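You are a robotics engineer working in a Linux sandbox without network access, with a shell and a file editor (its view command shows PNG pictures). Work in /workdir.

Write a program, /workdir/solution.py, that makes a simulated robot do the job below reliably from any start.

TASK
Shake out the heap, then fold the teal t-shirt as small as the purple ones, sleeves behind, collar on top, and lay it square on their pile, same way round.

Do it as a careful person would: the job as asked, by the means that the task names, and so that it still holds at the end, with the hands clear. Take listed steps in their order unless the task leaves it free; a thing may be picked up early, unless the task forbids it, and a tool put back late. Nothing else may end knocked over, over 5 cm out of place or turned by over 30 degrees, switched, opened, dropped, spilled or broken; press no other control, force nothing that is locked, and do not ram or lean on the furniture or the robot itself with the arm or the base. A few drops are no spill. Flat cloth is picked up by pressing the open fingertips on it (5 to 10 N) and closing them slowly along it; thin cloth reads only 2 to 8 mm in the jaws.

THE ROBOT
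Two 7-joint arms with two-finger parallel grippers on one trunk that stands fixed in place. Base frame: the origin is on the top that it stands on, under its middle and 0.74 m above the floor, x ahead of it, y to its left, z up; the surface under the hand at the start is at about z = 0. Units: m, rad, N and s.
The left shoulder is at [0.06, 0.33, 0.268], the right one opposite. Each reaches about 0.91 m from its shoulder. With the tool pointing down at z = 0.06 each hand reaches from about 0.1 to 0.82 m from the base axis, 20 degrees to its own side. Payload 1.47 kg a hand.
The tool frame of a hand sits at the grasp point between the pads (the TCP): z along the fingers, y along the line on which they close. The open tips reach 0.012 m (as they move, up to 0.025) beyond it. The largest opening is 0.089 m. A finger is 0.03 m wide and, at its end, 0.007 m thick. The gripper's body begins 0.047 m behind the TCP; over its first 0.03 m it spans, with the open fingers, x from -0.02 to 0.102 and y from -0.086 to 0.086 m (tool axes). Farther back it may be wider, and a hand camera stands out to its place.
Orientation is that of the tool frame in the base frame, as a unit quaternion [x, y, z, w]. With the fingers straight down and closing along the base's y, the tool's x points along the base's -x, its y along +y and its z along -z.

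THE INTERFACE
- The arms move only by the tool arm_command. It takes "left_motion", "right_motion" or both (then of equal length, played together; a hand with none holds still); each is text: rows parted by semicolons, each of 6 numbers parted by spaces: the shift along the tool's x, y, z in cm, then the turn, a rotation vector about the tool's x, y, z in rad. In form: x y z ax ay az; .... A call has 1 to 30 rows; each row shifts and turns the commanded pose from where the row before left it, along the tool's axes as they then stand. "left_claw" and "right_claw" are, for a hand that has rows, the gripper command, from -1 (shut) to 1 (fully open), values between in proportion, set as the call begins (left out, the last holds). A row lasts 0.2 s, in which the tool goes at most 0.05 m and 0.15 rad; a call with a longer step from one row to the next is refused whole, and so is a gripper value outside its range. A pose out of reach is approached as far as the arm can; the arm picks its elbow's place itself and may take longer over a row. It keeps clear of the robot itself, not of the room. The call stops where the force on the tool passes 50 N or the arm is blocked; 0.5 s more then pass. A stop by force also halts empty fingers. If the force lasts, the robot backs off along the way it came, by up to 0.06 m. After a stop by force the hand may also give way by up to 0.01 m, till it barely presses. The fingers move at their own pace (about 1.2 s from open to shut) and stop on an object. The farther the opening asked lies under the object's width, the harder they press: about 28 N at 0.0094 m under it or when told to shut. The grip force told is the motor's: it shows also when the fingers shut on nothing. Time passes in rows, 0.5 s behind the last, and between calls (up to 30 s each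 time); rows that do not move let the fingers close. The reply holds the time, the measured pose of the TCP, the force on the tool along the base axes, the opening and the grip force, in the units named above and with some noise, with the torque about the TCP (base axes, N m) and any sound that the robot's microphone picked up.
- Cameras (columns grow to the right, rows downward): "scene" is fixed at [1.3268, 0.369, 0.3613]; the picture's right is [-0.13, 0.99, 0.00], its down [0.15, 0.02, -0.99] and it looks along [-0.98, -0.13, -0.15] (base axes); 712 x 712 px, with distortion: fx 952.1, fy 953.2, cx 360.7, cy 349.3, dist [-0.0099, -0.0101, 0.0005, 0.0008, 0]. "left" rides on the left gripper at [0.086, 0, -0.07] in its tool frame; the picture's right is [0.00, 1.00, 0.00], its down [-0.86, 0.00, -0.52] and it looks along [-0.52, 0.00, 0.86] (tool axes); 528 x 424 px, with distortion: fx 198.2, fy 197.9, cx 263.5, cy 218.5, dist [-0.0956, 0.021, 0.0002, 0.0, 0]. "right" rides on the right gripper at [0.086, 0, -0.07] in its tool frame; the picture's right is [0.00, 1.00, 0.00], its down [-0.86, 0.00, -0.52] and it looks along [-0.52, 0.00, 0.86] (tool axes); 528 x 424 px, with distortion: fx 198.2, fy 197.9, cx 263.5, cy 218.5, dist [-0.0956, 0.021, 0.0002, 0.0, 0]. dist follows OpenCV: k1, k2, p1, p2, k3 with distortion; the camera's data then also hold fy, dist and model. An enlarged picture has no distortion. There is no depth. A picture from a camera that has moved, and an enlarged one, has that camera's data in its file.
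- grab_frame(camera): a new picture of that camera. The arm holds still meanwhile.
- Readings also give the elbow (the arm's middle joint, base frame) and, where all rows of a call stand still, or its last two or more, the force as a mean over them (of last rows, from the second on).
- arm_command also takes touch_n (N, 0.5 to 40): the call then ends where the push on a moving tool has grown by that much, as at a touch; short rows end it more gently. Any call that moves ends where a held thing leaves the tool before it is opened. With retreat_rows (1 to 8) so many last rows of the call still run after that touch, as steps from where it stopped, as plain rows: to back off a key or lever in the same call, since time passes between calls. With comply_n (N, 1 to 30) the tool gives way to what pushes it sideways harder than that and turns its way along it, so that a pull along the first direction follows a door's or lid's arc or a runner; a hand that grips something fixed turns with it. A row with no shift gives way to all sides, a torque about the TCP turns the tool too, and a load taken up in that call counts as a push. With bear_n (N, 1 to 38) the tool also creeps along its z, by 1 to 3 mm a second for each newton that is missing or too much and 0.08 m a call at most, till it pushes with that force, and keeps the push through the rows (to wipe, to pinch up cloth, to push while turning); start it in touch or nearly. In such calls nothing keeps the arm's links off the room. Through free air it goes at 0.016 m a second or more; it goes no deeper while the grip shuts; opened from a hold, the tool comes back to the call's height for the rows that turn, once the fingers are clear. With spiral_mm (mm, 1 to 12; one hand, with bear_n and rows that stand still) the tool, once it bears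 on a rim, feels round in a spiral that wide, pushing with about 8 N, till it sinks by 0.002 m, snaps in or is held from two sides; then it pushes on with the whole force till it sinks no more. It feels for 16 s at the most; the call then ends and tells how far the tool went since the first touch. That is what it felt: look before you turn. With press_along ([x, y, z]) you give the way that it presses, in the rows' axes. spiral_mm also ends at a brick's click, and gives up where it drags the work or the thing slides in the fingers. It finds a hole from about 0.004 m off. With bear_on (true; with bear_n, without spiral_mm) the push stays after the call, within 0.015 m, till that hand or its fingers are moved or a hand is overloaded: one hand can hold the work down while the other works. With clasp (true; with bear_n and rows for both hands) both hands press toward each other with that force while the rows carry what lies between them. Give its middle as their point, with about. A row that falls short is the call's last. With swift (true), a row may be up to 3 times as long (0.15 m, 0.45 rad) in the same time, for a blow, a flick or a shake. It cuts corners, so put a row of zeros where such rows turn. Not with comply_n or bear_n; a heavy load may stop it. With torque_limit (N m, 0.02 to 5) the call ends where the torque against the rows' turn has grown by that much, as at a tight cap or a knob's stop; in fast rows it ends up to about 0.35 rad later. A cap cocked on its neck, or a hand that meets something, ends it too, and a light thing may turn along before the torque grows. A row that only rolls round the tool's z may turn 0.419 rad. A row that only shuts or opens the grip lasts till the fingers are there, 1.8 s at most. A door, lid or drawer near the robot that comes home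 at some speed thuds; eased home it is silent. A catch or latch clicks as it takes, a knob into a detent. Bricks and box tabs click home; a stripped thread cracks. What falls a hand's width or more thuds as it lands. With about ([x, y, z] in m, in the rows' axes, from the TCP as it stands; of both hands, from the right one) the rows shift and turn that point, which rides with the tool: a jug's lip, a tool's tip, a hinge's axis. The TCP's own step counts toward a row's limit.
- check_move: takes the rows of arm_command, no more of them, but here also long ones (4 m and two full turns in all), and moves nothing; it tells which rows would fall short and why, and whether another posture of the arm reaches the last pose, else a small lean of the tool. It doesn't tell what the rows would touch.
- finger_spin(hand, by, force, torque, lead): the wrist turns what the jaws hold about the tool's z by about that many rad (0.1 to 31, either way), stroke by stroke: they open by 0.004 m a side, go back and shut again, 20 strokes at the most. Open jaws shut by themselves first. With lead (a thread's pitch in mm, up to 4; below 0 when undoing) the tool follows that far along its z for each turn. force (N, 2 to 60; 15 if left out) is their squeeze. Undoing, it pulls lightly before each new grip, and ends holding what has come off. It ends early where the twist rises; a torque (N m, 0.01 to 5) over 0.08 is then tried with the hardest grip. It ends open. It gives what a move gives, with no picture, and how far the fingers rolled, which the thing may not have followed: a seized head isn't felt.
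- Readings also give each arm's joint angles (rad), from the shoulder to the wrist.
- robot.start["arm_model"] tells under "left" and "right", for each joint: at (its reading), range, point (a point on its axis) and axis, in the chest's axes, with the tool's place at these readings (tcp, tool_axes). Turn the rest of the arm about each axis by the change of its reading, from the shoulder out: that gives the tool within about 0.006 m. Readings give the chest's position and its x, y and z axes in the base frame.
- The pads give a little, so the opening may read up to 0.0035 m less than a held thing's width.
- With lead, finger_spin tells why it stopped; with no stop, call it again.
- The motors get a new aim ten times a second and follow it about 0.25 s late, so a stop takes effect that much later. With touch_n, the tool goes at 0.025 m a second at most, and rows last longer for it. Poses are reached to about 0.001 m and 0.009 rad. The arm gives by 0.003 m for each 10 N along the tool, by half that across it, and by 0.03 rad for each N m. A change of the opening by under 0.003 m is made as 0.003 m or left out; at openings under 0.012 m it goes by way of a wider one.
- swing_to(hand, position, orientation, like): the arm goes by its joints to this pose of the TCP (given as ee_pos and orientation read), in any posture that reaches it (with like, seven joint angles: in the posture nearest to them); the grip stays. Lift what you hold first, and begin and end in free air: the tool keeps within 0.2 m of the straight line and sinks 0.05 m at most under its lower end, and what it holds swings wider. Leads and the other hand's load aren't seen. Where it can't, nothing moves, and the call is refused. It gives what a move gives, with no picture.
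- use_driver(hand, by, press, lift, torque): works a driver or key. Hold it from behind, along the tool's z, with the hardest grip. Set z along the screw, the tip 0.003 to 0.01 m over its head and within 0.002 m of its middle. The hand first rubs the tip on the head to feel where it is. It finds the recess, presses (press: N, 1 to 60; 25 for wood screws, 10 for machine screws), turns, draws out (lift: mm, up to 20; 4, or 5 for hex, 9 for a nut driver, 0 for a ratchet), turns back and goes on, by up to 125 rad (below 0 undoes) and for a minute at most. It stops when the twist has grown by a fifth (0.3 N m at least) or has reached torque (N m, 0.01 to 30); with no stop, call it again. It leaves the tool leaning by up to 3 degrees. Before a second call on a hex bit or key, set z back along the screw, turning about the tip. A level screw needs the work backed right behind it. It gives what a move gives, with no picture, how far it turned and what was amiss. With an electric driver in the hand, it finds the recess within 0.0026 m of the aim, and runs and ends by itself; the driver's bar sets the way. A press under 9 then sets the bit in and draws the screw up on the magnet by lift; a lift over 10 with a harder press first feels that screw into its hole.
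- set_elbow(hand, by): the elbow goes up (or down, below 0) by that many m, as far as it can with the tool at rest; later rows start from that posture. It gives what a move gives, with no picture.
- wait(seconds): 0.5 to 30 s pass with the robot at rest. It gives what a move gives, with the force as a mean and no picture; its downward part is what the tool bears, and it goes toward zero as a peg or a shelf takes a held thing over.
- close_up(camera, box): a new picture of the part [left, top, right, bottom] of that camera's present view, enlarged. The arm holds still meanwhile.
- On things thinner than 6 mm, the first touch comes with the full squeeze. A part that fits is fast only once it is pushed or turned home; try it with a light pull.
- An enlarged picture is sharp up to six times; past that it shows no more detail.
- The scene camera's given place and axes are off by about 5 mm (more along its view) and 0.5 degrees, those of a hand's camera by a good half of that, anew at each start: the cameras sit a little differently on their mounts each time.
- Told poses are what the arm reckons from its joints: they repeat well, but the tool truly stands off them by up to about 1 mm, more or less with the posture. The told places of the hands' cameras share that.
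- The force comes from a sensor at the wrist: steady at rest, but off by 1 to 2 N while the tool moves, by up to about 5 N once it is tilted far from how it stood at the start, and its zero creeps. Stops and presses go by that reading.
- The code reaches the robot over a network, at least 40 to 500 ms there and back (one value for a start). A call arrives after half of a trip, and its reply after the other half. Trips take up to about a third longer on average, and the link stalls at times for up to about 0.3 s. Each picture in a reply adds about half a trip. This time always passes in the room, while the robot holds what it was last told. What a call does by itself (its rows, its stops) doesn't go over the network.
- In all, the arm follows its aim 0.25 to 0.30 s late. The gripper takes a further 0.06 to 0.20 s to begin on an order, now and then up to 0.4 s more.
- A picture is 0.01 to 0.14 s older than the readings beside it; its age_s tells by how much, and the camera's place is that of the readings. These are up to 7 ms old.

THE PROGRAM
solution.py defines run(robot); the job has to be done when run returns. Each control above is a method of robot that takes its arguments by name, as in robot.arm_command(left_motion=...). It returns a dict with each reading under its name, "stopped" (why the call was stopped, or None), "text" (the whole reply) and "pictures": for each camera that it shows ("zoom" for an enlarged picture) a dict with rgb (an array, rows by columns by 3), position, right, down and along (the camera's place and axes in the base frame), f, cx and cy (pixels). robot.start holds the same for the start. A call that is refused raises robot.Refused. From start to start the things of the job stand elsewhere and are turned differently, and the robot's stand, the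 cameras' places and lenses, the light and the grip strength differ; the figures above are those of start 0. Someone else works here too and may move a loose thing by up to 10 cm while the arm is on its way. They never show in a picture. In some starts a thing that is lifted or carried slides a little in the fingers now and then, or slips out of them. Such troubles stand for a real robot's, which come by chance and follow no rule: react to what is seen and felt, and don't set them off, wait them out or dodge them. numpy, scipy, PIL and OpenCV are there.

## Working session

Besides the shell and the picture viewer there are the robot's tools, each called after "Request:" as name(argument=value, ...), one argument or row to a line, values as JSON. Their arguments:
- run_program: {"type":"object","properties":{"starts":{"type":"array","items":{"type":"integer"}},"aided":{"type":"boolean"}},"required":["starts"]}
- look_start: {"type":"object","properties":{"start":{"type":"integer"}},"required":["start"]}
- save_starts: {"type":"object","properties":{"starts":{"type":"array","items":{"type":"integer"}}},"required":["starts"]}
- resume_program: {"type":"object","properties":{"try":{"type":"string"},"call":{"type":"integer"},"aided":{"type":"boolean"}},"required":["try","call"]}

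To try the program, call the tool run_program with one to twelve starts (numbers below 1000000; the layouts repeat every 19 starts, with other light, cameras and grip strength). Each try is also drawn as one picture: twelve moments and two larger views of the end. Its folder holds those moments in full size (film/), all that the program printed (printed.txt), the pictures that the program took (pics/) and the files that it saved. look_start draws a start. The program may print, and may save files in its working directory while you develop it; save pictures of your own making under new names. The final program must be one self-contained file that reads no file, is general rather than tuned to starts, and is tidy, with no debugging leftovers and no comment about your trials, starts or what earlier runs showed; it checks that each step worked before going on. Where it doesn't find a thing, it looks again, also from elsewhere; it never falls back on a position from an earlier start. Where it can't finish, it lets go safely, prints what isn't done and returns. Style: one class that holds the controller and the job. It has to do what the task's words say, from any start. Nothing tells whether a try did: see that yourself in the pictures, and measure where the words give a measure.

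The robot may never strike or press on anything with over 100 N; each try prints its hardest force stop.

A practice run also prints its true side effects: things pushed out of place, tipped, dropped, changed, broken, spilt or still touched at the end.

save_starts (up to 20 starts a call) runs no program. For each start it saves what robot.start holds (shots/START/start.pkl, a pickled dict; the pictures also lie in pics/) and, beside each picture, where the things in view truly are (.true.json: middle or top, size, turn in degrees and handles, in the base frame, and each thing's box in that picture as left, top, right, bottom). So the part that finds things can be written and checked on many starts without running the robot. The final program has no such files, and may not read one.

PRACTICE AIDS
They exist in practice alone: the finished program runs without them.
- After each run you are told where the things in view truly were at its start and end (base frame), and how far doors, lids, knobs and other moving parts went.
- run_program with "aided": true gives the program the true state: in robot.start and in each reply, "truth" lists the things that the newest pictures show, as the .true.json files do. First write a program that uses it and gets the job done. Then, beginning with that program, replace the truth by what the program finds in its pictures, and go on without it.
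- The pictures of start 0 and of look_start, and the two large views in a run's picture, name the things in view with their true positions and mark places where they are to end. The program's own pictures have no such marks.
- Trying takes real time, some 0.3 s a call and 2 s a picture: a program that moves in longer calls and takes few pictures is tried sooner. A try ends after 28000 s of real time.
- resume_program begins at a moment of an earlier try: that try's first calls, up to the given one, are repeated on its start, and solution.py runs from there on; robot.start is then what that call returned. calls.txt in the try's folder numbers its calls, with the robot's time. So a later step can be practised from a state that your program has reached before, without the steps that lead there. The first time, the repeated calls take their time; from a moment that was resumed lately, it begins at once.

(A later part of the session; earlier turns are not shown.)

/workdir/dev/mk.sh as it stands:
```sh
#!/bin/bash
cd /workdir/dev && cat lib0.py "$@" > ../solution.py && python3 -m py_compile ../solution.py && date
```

```bash
cd /workdir; cat w/lg.sh; wc -l w/*.py; cat w/a_head.py w/b_move.py
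```

```text
#!/bin/bash
# summary of a run's logs
for d in runs/$1_start*; do echo "=== $d"; grep -v '^  #' $d/log.txt | grep -v '^> pinch' | grep -v '^> open_further' | grep -v "^    " | grep -v "^  File" | cut -c1-${2:-190}; done
   83 w/a_head.py
  135 w/b_move.py
  207 w/c_see.py
  670 w/core.py
  245 w/d_job.py
   47 w/fake.py
    4 w/sub.py
   55 w/tail.py
   15 w/tfit.py
    4 w/x1.py
 1465 total
"""Shakes out a t-shirt, folds it and lays it on the pile of folded ones.

Points on the table are complex numbers x + iy. Points of the shirt are complex too:
the real part runs from the hem to the collar, the imaginary part across.
"""
from collections import namedtuple
from contextlib import suppress

import cv2
import numpy as np
from scipy.ndimage import binary_fill_holes
from scipy.optimize import minimize
from scipy.spatial.transform import Rotation

# A hand: place, height, the side its camera stands on, and where the fingers lean to (rad).
Pose = namedtuple("Pose", "xy z yaw lean", defaults=(0j,))
# A picture redrawn from straight above, and the mask of one thing in it.
Plan = namedtuple("Plan", "rgb mask seen points")
# The shirt's pattern laid on the table; what lies beyond the crease is turned over.
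Fit = namedtuple("Fit", "origin axis normal offset score")
# A place on the shirt's edge, the way into the cloth, and the way along the cloth to the other hand.
Grip = namedtuple("Grip", "xy inward toward", defaults=(None,))

MAIN, AID = 0, 1                    # the arm on the side of the free table, and the other one
BASE = (0.06 + 0.33j, 0.06 - 0.33j)
SHOULDER_Z, WRIST, ARM = 0.268, 0.247, 0.635
MAX_OPENING = 0.089
PINCH = 0.036                       # opening with which an edge is taken
TOUCH_Z = 0.033                     # the fingertips are just clear of flat cloth
FAR = 0.85                          # farthest pinch from an arm's base

PARK = Pose(0.4 - 0.1j, 0.35, 0.6)
PILE_Z = 0.051
WIDTH = 0.189
MAX_STEPS = 8

CELL, CORNER, CELLS = 0.002, -0.3 - 0.6j, (560, 850)

HALF = np.array([0, 0.158j, 0.25 + 0.158j, 0.222 + 0.195j, 0.31 + 0.246j, 0.365 + 0.16j, 0.43 + 0.053j,
                 0.414 + 0.03j, 0.41])
PATTERN = np.r_[HALF, HALF[-2:0:-1].conj()]
OUTLINE = np.concatenate([np.linspace(a, b, 8, endpoint=False) for a, b in zip(PATTERN, np.roll(PATTERN, -1))])
MIDDLE = 0.215
HEM, CUFF, TIP, SEAM = HALF[1], HALF[3], HALF[4], HALF[5]
PRINT = 0.24


def cis(angle):
    return np.exp(1j * angle)


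def deg(angle):
    return np.radians(angle)


def unit(z):
    return z / max(abs(z), 1e-9)


def along(z, direction):
    return (z * np.conj(direction)).real


def on_side(point, side):
    return complex(point.real, side * point.imag)


def wrap(angle, period=2 * np.pi):
    return (angle + period / 2) % period - period / 2


class ShirtFolder:
    """The controller of both arms and the job that they do."""

    def __init__(self, robot):
        self.robot, self.reply = robot, robot.start
        self.side = 1               # -1 mirrors the world, so that the free table is always at +y
        self.creases = None
        self.holding = set()
        self.dragged_to = None
        self.unrolled = False
        self.edge = 0.55

    # ---------------------------------------------------------------- moving

    def name(self, hand):
        return ("left", "right")[::self.side][hand]

    def read(self, hand, what):
        return self.reply[f"{self.name(hand)}_{what}"]

    def call(self, control, **arguments):
        self.reply = getattr(self.robot, control)(**arguments)
        if self.reply["stopped"]:
            raise RuntimeError(self.reply["stopped"])

    def tool(self, pose):
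        """Position and rotation of the tool in the base frame."""
        tilt = Rotation.from_rotvec([self.side * pose.lean.imag, -pose.lean.real, 0])
        return (np.array([pose.xy.real, self.side * pose.xy.imag, pose.z]),
                tilt * Rotation.from_euler("xz", [np.pi, self.side * pose.yaw]))

    def pose(self, hand):
        """The measured pose; the last joint tells which way round the wrist is wound."""
        x, y, z = self.read(hand, "ee_pos")
        rotation = Rotation.from_quat(self.read(hand, "orientation"))
        fingers = rotation.apply([0, 0, 1])
        lean = unit(complex(fingers[0], self.side * fingers[1])) * np.arccos(np.clip(-fingers[2], -1, 1))
        pose = Pose(complex(x, self.side * y), z, 0.0, lean)
        yaw = self.side * (self.tool(pose)[1].inv() * rotation).as_rotvec()[2] * -1
        wound = self.heading(hand, pose.xy) + (1, -1)[hand] * self.read(hand, "joint angles")[6]
        return pose._replace(yaw=wound + wrap(yaw - wound))

    @staticmethod
    def heading(hand, xy):
        return np.angle(xy - BASE[hand])

    @staticmethod
    def within_reach(hand, pose):
        """The pose, leaning out or in as much as the arm needs."""
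        out, radius = unit(pose.xy - BASE[hand]), abs(pose.xy - BASE[hand])
        leans = pose.lean + out * np.arange(0, 1.4, 0.005) * (1 if radius > 0.4 else -0.4)
        wrists = abs(out * (radius - 0.02) - WRIST * leans * np.sinc(abs(leans) / np.pi))
        fine = (np.hypot(wrists, pose.z + WRIST * np.cos(abs(leans)) - SHOULDER_Z) < ARM) & (wrists > 0.2)
        return pose._replace(lean=leans[np.argmax(fine) if fine.any() else -1])

    def rows(self, hand, poses):
        place, rotation = np.array(self.read(hand, "ee_pos")), Rotation.from_quat(self.read(hand, "orientation"))
        rows = []
        for target, turned in map(self.tool, poses):
            rows.append(np.r_[100 * rotation.inv().apply(target - place), (rotation.inv() * turned).as_rotvec()])
            place, rotation = target, turned
        return ";".join(" ".join(f"{value:.4f}" for value in row) for row in rows)

    def play(self, paths, opening=None, **options):
        """Plays one pose a row, for one hand or both."""
        for first in range(0, len(next(iter(paths.values()))), 30):
            arguments = {f"{self.name(h)}_motion": self.rows(h, path[first:first + 30]) for h, path in paths.items()}
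            if opening is not None:
                arguments.update({f"{self.name(h)}_claw": 2 * opening / MAX_OPENING - 1 for h in paths})
            self.call("arm_command", **arguments, **options)
        if any(self.read(h, "width") < 0.0007 for h in self.holding):
            raise RuntimeError("the cloth is not in the fingers")

    def move(self, *stations, pace=0.045, opening=None):
        """Moves through stations, each a pose for every hand that moves, by at most pace a row."""
        last = {h: self.pose(h) for h in stations[0]}
        paths = {h: [] for h in last}
        for station in stations:
            for count in range(1, 200):
                parts = {h: [last[h]] + [self.within_reach(h, Pose(*(a + (b - a) * k / count for a, b in zip(last[h], station[h]))))
                                         for k in range(1, count + 1)] for h in last}
                if all(max(np.hypot(abs(b.xy - a.xy), b.z - a.z), np.hypot(b.yaw - a.yaw, abs(b.lean - a.lean)) / 3) <= pace
                       for part in parts.values() for a, b in zip(part, part[1:])):
                    break
            for h in last:
                paths[h] += parts[h][1:]
                last[h] = parts[h][-1]
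        self.play(paths, opening, swift=pace > 0.045)
        for h, goal in last.items():
            if np.hypot(abs(self.pose(h).xy - goal.xy), self.pose(h).z - goal.z) > 0.025:
                raise RuntimeError(f"the {self.name(h)} hand did not get there")

    def swing(self, hand, pose, elbow=0.0):
        """Brings an empty hand to a pose with the arm in a plain posture, the elbow turned outward by elbow."""
        position, rotation = self.tool(self.within_reach(hand, pose))
        heading, sign = self.heading(hand, pose.xy), (1, -1)[hand]
        like = [elbow - sign * heading, -0.5, -elbow, 2.1, 0, 1.3, sign * (pose.yaw - heading)]
        arguments = dict(hand=self.name(hand), position=position.tolist(), orientation=rotation.as_quat().tolist(),
                         like=[float(q) for q in like])
        try:
            self.call("swing_to", **arguments)
        except self.robot.Refused:
            here = self.pose(hand)
            self.move({hand: here._replace(z=here.z + (0.06 if here.z < 0.3 else -0.06))})
            self.call("swing_to", **arguments)

    def pinch_pose(self, hand, xy, inward, spin=0.0):
        """The pose for taking an edge: the jaws are level and close along inward, if the arm can reach so."""
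        heading = self.heading(hand, xy)
        spin += wrap(np.angle(inward) + np.pi / 2 - heading - spin, np.pi)
        lean = self.within_reach(hand, Pose(xy, TOUCH_Z, 0)).lean
        if abs(lean) > 0.15:
            spin = np.clip(wrap(spin, np.pi), -0.5, 0.5)
        camera = cis(heading + spin)
        return Pose(xy + 0.012 * inward * abs(along(inward, camera)), TOUCH_Z, heading + spin,
                    camera * along(lean, camera) / max(np.cos(spin) ** 2, 0.25))

    def pinch(self, spots, opening=PINCH, elbow=0.0):
        """Takes edges, given for each hand as a pose and the way into the cloth.

        The inner finger presses on the cloth and stays put; the outer one comes to it over the table.
        """
        for h, (pose, _) in sorted(spots.items()):
            self.swing(h, pose._replace(xy=pose.xy - 0.1 * pose.lean, z=pose.z + 0.1), elbow * (h == MAIN))
        self.move({h: pose for h, (pose, _) in spots.items()}, pace=0.03, opening=opening)
        self.play({h: [self.pose(h)] * 3 for h in spots}, bear_n=7)
        paths = {}
        for h, (_, inward) in spots.items():
            pose = self.pose(h)
            shift = 1j * cis(pose.yaw) * along(inward, 1j * cis(pose.yaw)) * opening / 2
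            paths[h] = [pose._replace(xy=pose.xy + k * shift) for k in (0.35, 0.7, 1, 1, 1)]
        self.holding |= set(spots)
        self.play(paths, 0, bear_n=7, press_along=[0, 0, 1])

    def release(self, outward):
        """Lets go; each hand leaves outward, so that its inner finger lays the pinched edge flat."""
        poses = {h: self.pose(h) for h in outward}
        self.holding -= set(outward)
        self.play({h: [pose] for h, pose in poses.items()}, 0.025)
        self.move({h: p._replace(xy=p.xy + outward[h], z=p.z + 0.004) for h, p in poses.items()},
                  {h: p._replace(xy=p.xy + outward[h] - 0.05 * p.lean, z=p.z + 0.09) for h, p in poses.items()})

    def shake(self):
        poses = {h: self.pose(h) for h in self.holding}
        swings = ((0.05, -0.02), (-0.05, -0.02), (0.05, -0.02), (-0.05, -0.02), (0, 0))
        self.play({h: [p._replace(xy=p.xy + dx, z=p.z + dz) for dx, dz in swings] for h, p in poses.items()}, swift=True)
```

```bash
cd /workdir; cat w/c_see.py
```

```text
    # ---------------------------------------------------------------- seeing

    @staticmethod
    def is_teal(rgb):
        r, g, b = np.moveaxis(cv2.GaussianBlur(rgb, (0, 0), 0.8) + 4.0, -1, 0)
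        return (g > 1.25 * r) & (b > 1.15 * r) & (b < 1.3 * g) & (g > 20)

    def plan(self, picture, colour, z):
        """Redraws a picture on the level z and finds the largest thing of a colour."""
        i, j = np.indices(CELLS, np.float32)
        ray = np.stack([CORNER.real + CELL * i, self.side * (CORNER.imag + CELL * j), np.full(CELLS, z)], -1)
        x, y, depth = ((ray - picture["position"]) @ np.array([picture[k] for k in ("right", "down", "along")]).T).T
        x, y = (x / np.maximum(depth, 1e-3)).T, (y / np.maximum(depth, 1e-3)).T
        square = x * x + y * y
        k1, k2 = picture["dist"][:2] if picture.get("dist") is not None else (0, 0)
        bend = 1 + square * (k1 + square * k2)
        u = picture["cx"] + picture["f"] * x * bend
        v = picture["cy"] + picture.get("fy", picture["f"]) * y * bend
        rows, columns = picture["rgb"].shape[:2]
        seen = (square < 5) & (u >= 0) & (u <= columns - 1) & (v >= 0) & (v <= rows - 1)
        u, v = (np.where(seen, w, -9).astype(np.float32) for w in (u, v))
        rgb = cv2.remap(picture["rgb"], u, v, cv2.INTER_LINEAR)
        mask = cv2.morphologyEx(colour(rgb).astype(np.uint8), cv2.MORPH_OPEN, np.ones((3, 3)))
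        count, labels, stats, _ = cv2.connectedComponentsWithStats(
            cv2.morphologyEx(mask, cv2.MORPH_CLOSE, np.ones((7, 7))))
        mask = binary_fill_holes(labels == 1 + np.argmax(stats[1:, 4])) if count > 1 else mask > 0
        return Plan(rgb, mask, seen, CORNER + CELL * (np.argwhere(mask) @ [1, 1j]))

    @staticmethod
    def draw(polygons, corner, cell, shape):
        """The mask that these polygons cover."""
        image = np.zeros(shape, np.uint8)
        for polygon in polygons:
            z = (polygon - corner) / cell * 16
            cv2.fillPoly(image, [np.rint(np.c_[z.imag, z.real]).astype(np.int32)], 1, shift=4)
        return image > 0

    @staticmethod
    def layers(fit):
        """The outlines of the part before the crease and of the part turned over."""
        beyond = along(OUTLINE - MIDDLE, fit.normal) - fit.offset
        over = np.maximum(beyond, 0)
        parts = [OUTLINE - over * fit.normal, OUTLINE - (beyond + over) * fit.normal]
        return [fit.origin + fit.axis * part for part in parts[:1 + (over.max() > 0)]]

    def refine(self, plan, fit, creased):
        """Shifts and turns the pattern, and its crease, till it covers the shirt best."""
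        low = np.maximum(np.argwhere(plan.mask).min(0) - 30, 0)
        high = np.argwhere(plan.mask).max(0) + 30
        mask = plan.mask[low[0]:high[0], low[1]:high[1]]
        corner, middle = CORNER + CELL * complex(*low), fit.origin + fit.axis * MIDDLE

        def varied(step):
            x, y, turn, swivel, shift = np.r_[step, 0, 0][:5]
            axis = fit.axis * cis(0.06 * turn)
            return Fit(middle + 0.012 * complex(x, y) - axis * MIDDLE, axis, fit.normal * cis(0.06 * swivel),
                       fit.offset + 0.012 * shift, 0)

        def miss(step):
            drawn = self.draw(self.layers(varied(step)), corner, CELL, mask.shape)
            return np.count_nonzero(drawn ^ mask) / np.count_nonzero(drawn | mask)

        n = 5 if creased else 3
        best = minimize(miss, np.zeros(n), method="Nelder-Mead",
                        options=dict(initial_simplex=np.eye(n + 1, n, -1), xatol=0.05, fatol=1e-3, maxfev=40 * n))
        return varied(best.x)._replace(score=1 - best.fun)

    def fit_flat(self, plan):
        """Where the pattern, lying open, covers the shirt best."""
        centre, small = plan.points.mean(), plan.mask[::4, ::4]
        fits = [Fit(centre - axis * MIDDLE, axis, 1, 1, 0) for axis in cis(deg(np.arange(0, 360, 6)))]
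        misses = [np.count_nonzero(self.draw(self.layers(f), CORNER, 4 * CELL, small.shape) ^ small) for f in fits]
        return self.refine(plan, fits[np.argmin(misses)], False)

    def fit_creased(self, plan):
        """Where the pattern, folded once along a long side of the shirt's outline, covers it best."""
        cell, corner, shape = 0.008, -0.52 - 0.32j, (70, 80)
        grid = corner + cell * (np.moveaxis(np.indices(shape), 0, -1) @ [1, 1j])
        if self.creases is None:
            fits, masks = [], []
            for normal in cis(deg(np.arange(0, 360, 6))):
                for offset in np.arange(0, along(OUTLINE - MIDDLE, normal).max(), 0.02):
                    fit = Fit(-offset - MIDDLE / normal, 1 / normal, normal, offset, 0)
                    centre = grid[self.draw(self.layers(fit), corner, cell, shape)].mean()
                    fits.append(fit._replace(origin=fit.origin - 1j * centre.imag))
                    masks.append(self.draw(self.layers(fits[-1]), corner, cell, shape).ravel())
            self.creases = fits, np.array(masks, np.float32)
        fits, masks = self.creases
        hull = cv2.convexHull(np.c_[plan.points.real, plan.points.imag].astype(np.float32))
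        hull = cv2.approxPolyDP(hull, 0.015, True)[:, 0] @ [1, 1j]
        centre, found = plan.points.mean(), []
        for a, b in zip(hull, np.roll(hull, 1)):
            if abs(b - a) < 0.12:
                continue
            outward = unit(b - a) * 1j * np.sign(along(a - centre, (b - a) * 1j))
            foot = centre + outward * (along(a - centre, outward) - 0.006)
            mask = self.lookup(plan.mask, foot + outward * grid).ravel().astype(np.float32)
            both = masks @ mask
            scores = both / (masks.sum(1) + mask.sum() - both)
            for k in np.argsort(-scores)[:2]:
                found.append(fits[k]._replace(origin=foot + outward * fits[k].origin, axis=outward * fits[k].axis,
                                              score=scores[k]))
        found = [self.refine(plan, fit, True) for fit in sorted(found, key=lambda f: -f.score)[:3]]
        return max(found, key=lambda f: f.score, default=Fit(centre, 1, 1, 1, 0))

    @staticmethod
    def lookup(image, points):
        """The cells of a plan at these points."""
        z = (np.asarray(points) - CORNER) / CELL
        return image[np.clip(np.rint(z.real), 0, CELLS[0] - 1).astype(int),
                     np.clip(np.rint(z.imag), 0, CELLS[1] - 1).astype(int)]

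    def print_on(self, plan, colour):
        """The points of the picture printed on a shirt."""
        inner = cv2.erode(plan.mask.astype(np.uint8), np.ones((9, 9))) > 0
        red = plan.rgb[..., 0].astype(float)
        marks = inner & ~colour(plan.rgb) & (red > 1.5 * np.median(red[plan.mask]))
        return CORNER + CELL * (np.argwhere(marks) @ [1, 1j])

    @staticmethod
    def is_purple(rgb):
        r, g, b = np.moveaxis(cv2.GaussianBlur(rgb, (0, 0), 0.8) + 4.0, -1, 0)
        return (r > 1.15 * g) & (b > 1.15 * g) & (b > 0.8 * r)

    def look_from(self, hand, xy, z, colour, level):
        """A plan of the table round xy, taken by this hand from the height z."""
        heading = self.heading(hand, xy)
        self.swing(hand, Pose(xy, z, heading, deg(12) * cis(heading)), 0.3 * (hand == MAIN))
        if self.read(hand, "width") < 0.08:
            self.play({hand: [self.pose(hand)]}, MAX_OPENING)
        picture = self.robot.close_up(camera=self.name(hand), box=[70, 0, 460, 313])["pictures"]["zoom"]
        return self.plan(picture, colour, level)

    def look(self):
        """A plan of the shirt, with the helping arm out of the way."""
        if abs(self.pose(AID).xy - PARK.xy) > 0.02:
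            self.swing(AID, PARK)
        plan = self.look_from(MAIN, 0.32 + 0.5j, 0.45, self.is_teal, 0.006)
        if len(plan.points) < 2000:
            raise RuntimeError("the shirt is not in view")
        return plan

    def find_pile(self):
        """The middle of the pile and the way from its collar to its crease."""
        xy = 0.33 + 0.03j
        for _ in range(2):
            plan = self.look_from(AID, xy, 0.34, self.is_purple, PILE_Z)
            xy, before = plan.points.mean(), xy
            if abs(xy - before) < 0.04:
                break
        middle, size, angle = cv2.minAreaRect(np.c_[plan.points.real, plan.points.imag].astype(np.float32))
        middle, axis = complex(*middle), cis(deg(angle + 90 * (size[1] > size[0])))
        return middle, axis * np.sign(along(self.print_on(plan, self.is_purple).mean() - middle, axis))

    def corner(self, plan, guess, outward, within=0.05):
        """The shirt's outermost point near a guess, or None."""
        points = plan.points[plan.points.real < self.edge - 0.005]
        near = points[abs(points - guess) < within]
        if not len(near):
            return None
        out = along(near, outward)
        tip = near[out > out.max() - 0.003].mean()
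        inward = unit(points[abs(points - tip) < 0.04].mean() - tip)
        return Grip(tip, inward, inward)

    def far_end(self, plan, origin):
        """The corner that lies farthest from origin."""
        end = plan.points[np.argmax(abs(plan.points - origin))]
        return self.corner(plan, end, unit(end - origin), 0.1)

    @staticmethod
    def covered(fit, point):
        """Whether the crease puts another part of the shirt over or under this point of it."""
        beyond = along(point - MIDDLE, fit.normal) - fit.offset
        image = point - 2 * beyond * fit.normal
        outline = np.c_[PATTERN.real, PATTERN.imag].astype(np.float32)
        return abs(beyond) > 0.045 and cv2.pointPolygonTest(outline, (image.real, image.imag), True) > -0.01

    def free_corner(self, plan, fit, point):
        """Where a hem corner or sleeve tip lies, or None if other cloth lies over or under it."""
        outward = unit(on_side(-1 + 1j if point.real < MIDDLE else 0.25 + 1j, np.sign(point.imag)))
        beyond = along(point - MIDDLE, fit.normal) - fit.offset
        if self.covered(fit, point):
            return None
        if abs(beyond) <= 0.045:
            outward = unit(outward - along(outward, fit.normal) * fit.normal)
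        elif beyond > 0:
            outward -= 2 * along(outward, fit.normal) * fit.normal
        return self.corner(plan, fit.origin + fit.axis * (point - 2 * max(beyond, 0) * fit.normal), fit.axis * outward)

    def border(self, plan, start, outward, within=0.3):
        """The shirt's last point on the way outward from start."""
        way = start + outward * np.arange(0, within, CELL / 2)
        covered = way[self.lookup(plan.mask, way)]
        return covered[-1] if len(covered) else start

    def edge_grip(self, plan, fit, point, outward, other=0j):
        """The shirt's edge where the pattern has it at this point, for a hold whose other hand is at other."""
        xy = self.border(plan, fit.origin + fit.axis * (point - 0.06 * outward), fit.axis * outward, 0.1)
        return Grip(xy, -fit.axis * outward, fit.axis * unit(other - point))

    def match(self, plan, fit, point):
        """How well pattern and shirt agree round one point of the pattern."""
        disc = (np.indices((80, 80)).T @ [CELL, CELL * 1j]).ravel() - 40 * CELL * (1 + 1j)
        disc = fit.origin + fit.axis * point + disc[abs(disc) < 0.08]
        drawn, mask = (self.lookup(m, disc) for m in (self.draw(self.layers(fit), CORNER, CELL, CELLS), plan.mask))
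        return np.count_nonzero(drawn & mask) / max(np.count_nonzero(drawn | mask), 1)
```

```bash
cd /workdir; cat w/d_job.py; cat w/tail.py; cat w/mk.sh
```

```text
    # ---------------------------------------------------------------- opening the heap

    def drag(self, grip):
        """Lifts the shirt by one corner, shakes it and trails it over the table, so that it lies at full length."""
        self.pinch({MAIN: (self.pinch_pose(MAIN, grip.xy, grip.inward), grip.inward)})
        start = self.pose(MAIN)
        self.move({MAIN: start._replace(z=0.15)}, {MAIN: Pose(0.4 + 0.62j, 0.56, deg(40))}, pace=0.075)
        self.shake()
        way = ((0.38 + 0.78j, 0.52, 50), (0.37 + 0.57j, 0.22, 30), (0.36 + 0.39j, 0.08, 10), (0.35 + 0.3j, 0.04, 0))
        self.move(*({MAIN: Pose(xy, z, deg(yaw))} for xy, z, yaw in way), pace=0.06)
        self.dragged_to = self.pose(MAIN).xy
        self.release({MAIN: -0.025j})

    def spread(self, grips, span, end, angle):
        """Lifts the shirt with both hands, shakes it out and draws it in over the table's edge.

        The helping hand ends at end, with the main hand in the direction angle from it. Both keep their hold.
        """
        up = np.pi / 2
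        line = up + wrap(np.angle(grips[MAIN].xy - grips[AID].xy) - up)
        twist = {h: wrap(line + np.pi * (h == MAIN) - np.angle(grip.toward)) for h, grip in grips.items()}
        spin = {h: (line - angle - twist[h]) / 2 - deg(30) * (h == AID) for h in grips}
        self.pinch({h: (self.pinch_pose(h, grip.xy, grip.inward, spin[h]), grip.inward) for h, grip in grips.items()})
        start = {h: self.pose(h) for h in grips}
        gap = abs(start[MAIN].xy - start[AID].xy)

        def both(xy, z, direction, width=span):
            places = {AID: xy, MAIN: xy + width * cis(direction)}
            yaws = {h: start[h].yaw + twist[h] + direction - line for h in places}
            yaws[AID] = np.clip(yaws[AID], deg(-70), deg(105))
            yaws[MAIN] = np.clip(yaws[MAIN], deg(-95), deg(165))
            return {h: Pose(places[h], z, yaws[h], self.shy(h, places[h])) for h in places}

        hang = 0.48 + 0.3j - 0.5j * span
        self.move({h: pose._replace(xy=pose.xy + 0.04, z=0.12) for h, pose in start.items()},
                  both((start[AID].xy + hang) / 2 + 0.05, 0.3, (line + up) / 2, min(gap, span)),
                  both(hang, 0.52, up), pace=0.075)
        self.shake()
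        bow = 0.2j * (angle - up)
        self.move(both(0.64 + 0.22j, 0.38, up), both(0.645 + 0.25j, 0.11, up), pace=0.075)
        self.move(both(0.56 + 1j * (0.25 + end.imag) / 2 + 0.55 * bow, 0.06, up + 0.35 * (angle - up)),
                  both(0.42 + 1j * end.imag + 0.9 * bow, 0.05, up + 0.75 * (angle - up)),
                  both(end + 0.115 + 0.65 * bow, 0.04, angle), both(end, 0.036, angle))

    @staticmethod
    def shy(hand, xy):
        """The lean that keeps a low hand's wrist away from the main arm's shoulder."""
        to_base = BASE[MAIN] - xy
        return unit(to_base) * np.clip(((0.33, 0.25)[hand] - abs(to_base)) / WRIST, 0, 0.5)

    def let_lie(self):
        """Ends a spread."""
        line = unit(self.pose(MAIN).xy - self.pose(AID).xy)
        self.release({AID: -0.02 * line, MAIN: 0.02 * line})

    @staticmethod
    def can_take(aid, main):
        """Whether the two hands can pinch these places together."""
        return (aid is not None and main is not None
                and abs(aid.xy - BASE[AID]) < FAR and abs(aid.xy - BASE[MAIN]) > 0.15
                and abs(main.xy - BASE[MAIN]) > 0.26 and abs(main.xy - aid.xy) > 0.2
                and main.xy.imag > aid.xy.imag - 0.12)

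    def spread_by_shoulder(self, plan, fit, side):
        """Spreads the shirt by one shoulder and the other sleeve, so that the first sleeve unrolls."""
        other = self.free_corner(plan, fit, on_side(TIP, -side))
        for distance in (0.09, 0.02):
            point = TIP + distance * unit(SEAM - TIP)
            grip = self.edge_grip(plan, fit, on_side(point, side), on_side(-1j * unit(TIP - SEAM), side),
                                  on_side(TIP, -side))
            if self.can_take(grip, other):
                axis, hold = cis(deg(-152)), TIP.conjugate() - point
                self.spread({AID: grip, MAIN: other}, abs(hold) - 0.03, 0.29 + 0.27j + axis * (point - TIP),
                            np.angle(axis * hold))
                self.let_lie()
                self.unrolled = True
                return True
        return False

    def spread_by_side(self, plan, fit, side, tip):
        """Spreads the shirt by a sleeve and the hem corner below it, and folds that side in."""
        cuff, hem = on_side(TIP + 0.014 * unit(CUFF - TIP), side), on_side(HEM + 0.02, side)
        sleeve = fit._replace(origin=tip.xy - fit.axis * on_side(TIP, side))
        grips = {AID: self.edge_grip(plan, sleeve, cuff, on_side(-1j * unit(CUFF - TIP), side), hem),
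                 MAIN: self.edge_grip(plan, fit, hem, 1j * side, cuff)}
        if not self.can_take(grips[AID], grips[MAIN]):
            return False
        self.spread(grips, 0.303, 0.185 + 0.262j, deg(113))
        across = cis(deg(39))
        self.arc({AID: self.pose(AID).xy + 0.255 * across, MAIN: self.pose(MAIN).xy + 0.087 * across})
        self.release({AID: 0.015 * across * cis(deg(-30)), MAIN: 0.02 * across})
        return True

    def open_further(self, plan, fit):
        """One step from a heap or a partly open shirt toward one that lies on its face with one side folded."""
        dragged_to, self.dragged_to = self.dragged_to, None
        unrolled, self.unrolled = self.unrolled, False
        if fit.score > 0.85:
            if len(self.print_on(plan, self.is_teal)) > 40:
                side = 1
            elif self.covered(fit, PRINT + 0j):
                side = np.sign(-fit.axis.real)
            else:
                side = -1
            tip, hem = (self.free_corner(plan, fit, on_side(point, side)) for point in (TIP, HEM))
            unrolled = self.match(plan, fit, on_side(TIP, side)) > 0.8 or unrolled
            if tip and hem and unrolled and self.spread_by_side(plan, fit, side, tip):
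                return
            if self.spread_by_shoulder(plan, fit, side):
                return
            for grip in (tip, hem):
                if grip and abs(grip.xy - BASE[MAIN]) > 0.26:
                    return self.drag(grip)
        if dragged_to is None:
            clear = plan._replace(points=plan.points[abs(plan.points - BASE[MAIN]) > 0.24])
            return self.drag(self.far_end(clear, plan.points.mean()))
        far = self.far_end(plan, dragged_to)
        near = self.far_end(plan, far.xy)
        length = abs(far.xy - near.xy)
        if length > 0.42 and self.can_take(near, far):
            self.spread({AID: near, MAIN: far}, min(length - 0.01, 0.48), 0.235 + 0.26j, deg(95))
            return self.let_lie()
        return self.drag(far)

    # ---------------------------------------------------------------- folding

    def arc(self, ends, z=0.036):
        """Carries the held edges over to ends, low enough not to pull on the cloth that stays."""
        start = {h: self.pose(h) for h in ends}
        stations = []
        for turn in np.linspace(0, np.pi, 9)[1:]:
            k = (1 - np.cos(turn)) / 2
            places = {h: p.xy + k * (ends[h] - p.xy) for h, p in start.items()}
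            stations.append({h: Pose(places[h],
                                     p.z + k * (z - p.z) + (0.4 * abs(ends[h] - p.xy) + 0.01) * np.sin(turn),
                                     p.yaw, self.shy(h, places[h]) * (len(ends) > 1)) for h, p in start.items()})
        self.move(*stations)

    def fold_far_side(self, plan, fit, length, spin):
        """Folds the far side in by its edge at this distance from the hem."""
        inward, middle = -1j * fit.axis, fit.origin + fit.axis * length
        xy = self.border(plan, middle, -inward)
        held = abs(xy - middle) if length > MIDDLE else HEM.imag
        self.pinch({MAIN: (self.pinch_pose(MAIN, xy, inward, spin), inward)})
        self.arc({MAIN: middle - inward * (WIDTH + PINCH / 2 + 0.004 - held)})
        self.release({MAIN: 0.02 * inward})

    def fold_in_half(self, plan, fit):
        """Takes both shoulders, draws the strip into reach and lays the collar on the hem."""
        spots = {}
        for h, side in ((AID, -1), (MAIN, 1)):
            grip = self.corner(plan, fit.origin + fit.axis * (0.4 + 0.5j * side * WIDTH), fit.axis * cis(side * deg(62)), 0.08)
            if grip is None:
                raise RuntimeError("a shoulder is not where it should be")
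            inward = -fit.axis * cis(side * deg(40))
            spots[h] = self.pinch_pose(h, grip.xy, inward, deg(-60 if h == AID else 60)), inward
        self.pinch(spots, elbow=1.0)
        start = {h: self.pose(h) for h in spots}
        middle = (start[MAIN].xy + start[AID].xy) / 2
        length = along(middle - fit.origin, fit.axis)
        half = abs(start[MAIN].xy - start[AID].xy) / 2 + 0.002
        pull = (0.535 - (fit.origin + fit.axis * (MIDDLE + 0.5j * WIDTH)).real) / fit.axis.real

        def both(forward, z):
            places = {h: middle + fit.axis * (forward - length + 1j * side * half) for h, side in ((AID, -1), (MAIN, 1))}
            return {h: Pose(xy, z, start[h].yaw, self.shy(h, xy) * (h == AID)) for h, xy in places.items()}

        self.move(both(length + 0.02, 0.07), both(length + pull - 0.03, 0.13))
        self.move(*(both(pull + forward, z) for forward, z in
                    ((0.29, 0.18), (0.19, 0.19), (0.11, 0.15), (0.06, 0.09), (0.04, 0.045))))
        self.release({h: -0.025 * fit.axis for h in spots})

    def lay_on_pile(self, plan, toward_crease):
        """Takes the folded shirt by its crease and draws it onto the pile from the collar end."""
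        pile, way = self.find_pile()
        self.swing(AID, PARK)
        middle, size, angle = cv2.minAreaRect(np.c_[plan.points.real, plan.points.imag].astype(np.float32))
        axis = toward_crease * cis(wrap(deg(angle) - np.angle(toward_crease), np.pi / 2))
        half, spots = 0.07, {}
        for h, side in ((AID, -1), (MAIN, 1)):
            xy = self.border(plan, complex(*middle) + 1j * side * half * axis, axis) - 0.004 * axis
            pose = self.pinch_pose(h, xy, -axis, deg(-20 if h == AID else 60))
            spots[h] = pose._replace(lean=pose.lean + (h == AID) * deg(15) * 1j * axis), -axis
        self.pinch(spots, 0.045, 1.0)
        start = {h: self.pose(h) for h in spots}
        here = (start[MAIN].xy + start[AID].xy) / 2

        def both(xy, z, direction, lean=0.0):
            return {h: Pose(xy + 1j * side * half * direction, z, start[h].yaw + np.angle(direction / axis),
                            direction * (lean + (h == AID) * deg(15) * 1j)) for h, side in ((AID, -1), (MAIN, 1))}

        self.move(both(here - 0.02 * axis, 0.1, axis), both(here - 0.08 * axis, 0.22, axis),
                  both(here - 0.1 * axis, 0.33, axis), both(pile + 0.02 * way, 0.33, way))
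        self.move(both(pile - 0.15 * way, 0.32, way), both(pile - 0.15 * way, 0.245, way))
        self.move(*(both(pile + forward * way, PILE_Z + z, way, lean) for forward, z, lean in
                    ((-0.08, 0.17, 0), (-0.01, 0.115, -0.15), (0.05, 0.07, -0.3), (0.095, 0.036, -0.4))))
        self.release({h: 0.025 * way for h in spots})

    # ---------------------------------------------------------------- the job

    def recover(self):
        """Puts down whatever is still held, on the table, and lifts the hands."""
        self.holding = {h for h in self.holding if self.read(h, "width") > 0.0007}
        if self.holding:
            with suppress(RuntimeError, self.robot.Refused):
                poses = {h: self.pose(h) for h in self.holding}
                back = min(0.36 - max(p.xy.real for p in poses.values()), 0)
                self.move({h: p._replace(xy=p.xy + back, z=max(p.z, 0.1)) for h, p in poses.items()},
                          {h: p._replace(xy=p.xy + back, z=0.1) for h, p in poses.items()})
        self.holding = set()
        for h in (AID, MAIN):
            with suppress(RuntimeError, self.robot.Refused):
                pose = self.pose(h)
                self.play({h: [pose]}, 0.03)
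                self.move({h: pose._replace(xy=pose.xy + 0.04, z=max(pose.z, 0.16))})

    def step(self):
        """Does the next thing that the shirt needs; tells whether the job is done."""
        plan = self.look()
        fit = self.fit_creased(plan)
        if (fit.score > 0.88 and abs(wrap(np.angle(fit.axis) + deg(52))) < deg(15) and abs(fit.normal + 1j) < 0.25
                and abs(fit.offset - WIDTH / 2) < 0.025 and len(self.print_on(plan, self.is_teal)) < 40):
            self.fold_far_side(plan, fit, 0.28, deg(-20))
            self.fold_far_side(self.look(), fit, 0.02, deg(20))
            self.fold_in_half(self.look(), fit)
            self.lay_on_pile(self.look(), fit.axis)
            return True
        self.open_further(plan, fit)
        return False

    def run(self):
        for _ in range(MAX_STEPS):
            try:
                if self.step():
                    break
            except (RuntimeError, self.robot.Refused):
                self.recover()
        self.swing(MAIN, Pose(0.35 + 0.6j, 0.35, deg(40)))
        self.find_pile()


def run(robot):
    ShirtFolder(robot).run()




# ======================= dev tail
import pickle, time, traceback, builtins, os
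np.set_printoptions(precision=3, suppress=True, linewidth=170)
DRY = globals().get("DRY", False)
_log = None if DRY else open("log.txt", "a")
def log(*a): builtins.print(*a, file=_log, flush=True)
def fmt(x):
    if isinstance(x, Plan): return "plan"
    if isinstance(x, Grip): return "G(%s in%.0f)" % (fmt(x.xy), np.degrees(np.angle(x.inward)))
    if isinstance(x, Fit): return "Fit(O=%s th=%.0f n=%.0f off=%.3f sc=%.3f)" % (fmt(x.origin), np.degrees(np.angle(x.axis)), np.degrees(np.angle(x.normal)), x.offset, x.score)
    if isinstance(x, Pose): return "(%.3f,%.3f,%.3f y%.0f l%.0f@%.0f)" % (x.xy.real, x.xy.imag, x.z, np.degrees(x.yaw), np.degrees(abs(x.lean)), np.degrees(np.angle(x.lean)))
    if isinstance(x, complex): return "(%.3f,%.3f)" % (x.real, x.imag)
    if isinstance(x, float): return "%.3f" % x
    if isinstance(x, dict): return "{" + " ".join("%s:%s" % (k, fmt(v)) for k, v in x.items()) + "}"
    if isinstance(x, (list, tuple)): return "[" + " ".join(fmt(v) for v in x) + "]"
    if isinstance(x, np.ndarray) and x.size > 8: return "arr%s" % (x.shape,)
    return str(x)
class Spy:
    def __init__(s, robot): s.r = robot; s.start = robot.start; s.Refused = robot.Refused; s.n = 0; s.t0 = time.time(); s.last = robot.start; s.k = 0
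    def __getattr__(s, name):
        def f(**a):
            try: r = getattr(s.r, name)(**a)
            except s.Refused as e: log("  REFUSED", name, str(e)[:300]); raise
            s.n += 1
            if "left_ee_pos" in r: s.last = r
            hs = [h for h in ("left", "right") if h + "_motion" in a or a.get("hand") == h]
            for h in hs:
                log("  #%d t=%.1f/%.0f %s %s p=%s F=%s w=%.4f e=%s q=%s" % (s.n, r["time"], time.time() - s.t0, name[:3], h[0], np.array(r[h + "_ee_pos"]), np.round(r[h + "_contact_force"], 1), r[h + "_width"], np.round(r[h + "_elbow"], 2), np.round(r[h + "_joint angles"], 1)))
            if r.get("stopped"): log("  STOPPED", r["stopped"])
            if name in ("close_up", "grab_frame"):
                pic = next(iter(r["pictures"].values())); s.k += 1
                if not DRY: pickle.dump(dict(pic=pic, truth=r.get("truth"), n=s.n, cam=a["camera"], read={k: v for k, v in s.last.items() if k not in ("pictures", "text")}), open("v_%02d.pkl" % s.k, "wb"))
                t = [o for o in r.get("truth") or [] if "teal" in o["name"]]
                log("  #%d PIC v_%02d %s" % (s.n, s.k, a["camera"]), {k: t[0][k] for k in ("own_corners", "neck", "top_z", "lies_open")} if t else "")
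            return r
        return f
def trace(name, ret=False):
    f = getattr(ShirtFolder, name)
    def g(self, *a, **k):
        if not ret: log(">", name, fmt(list(a)), fmt(k) if k else "")
        try: r = f(self, *a, **k)
        except (RuntimeError, self.robot.Refused) as e: log("! %s failed: %s" % (name, str(e)[:200])); raise
        if ret: log("=", name, fmt(r))
        return r
    setattr(ShirtFolder, name, g)
for _n in "drag spread fold_far_side fold_in_half lay_on_pile recover pinch spread_by_side spread_by_shoulder".split():
    if hasattr(ShirtFolder, _n): trace(_n)
for _n in "fit_creased find_pile match".split(): trace(_n, True)
_po = ShirtFolder.print_on
def _po2(self, *a):
    r = _po(self, *a); log("= print", len(r)); return r
ShirtFolder.print_on = _po2
def main(f): f.run()
#!/bin/bash
# ./mk.sh [exp.py]  -> dev build ; ./mk.sh final -> clean build
cd /workdir/w
cat a_head.py b_move.py c_see.py d_job.py > core.py
if [ "$1" = final ]; then cp core.py ../solution.py; else
cat core.py tail.py $1 > ../solution.py
cat >> ../solution.py <<'EOT'
def run(robot):
    try:
        f = ShirtFolder(Spy(robot)); main(f)
    except Exception:
        if DRY: raise
        log(traceback.format_exc())
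EOT
fi
python3 -m py_compile ../solution.py && date
```

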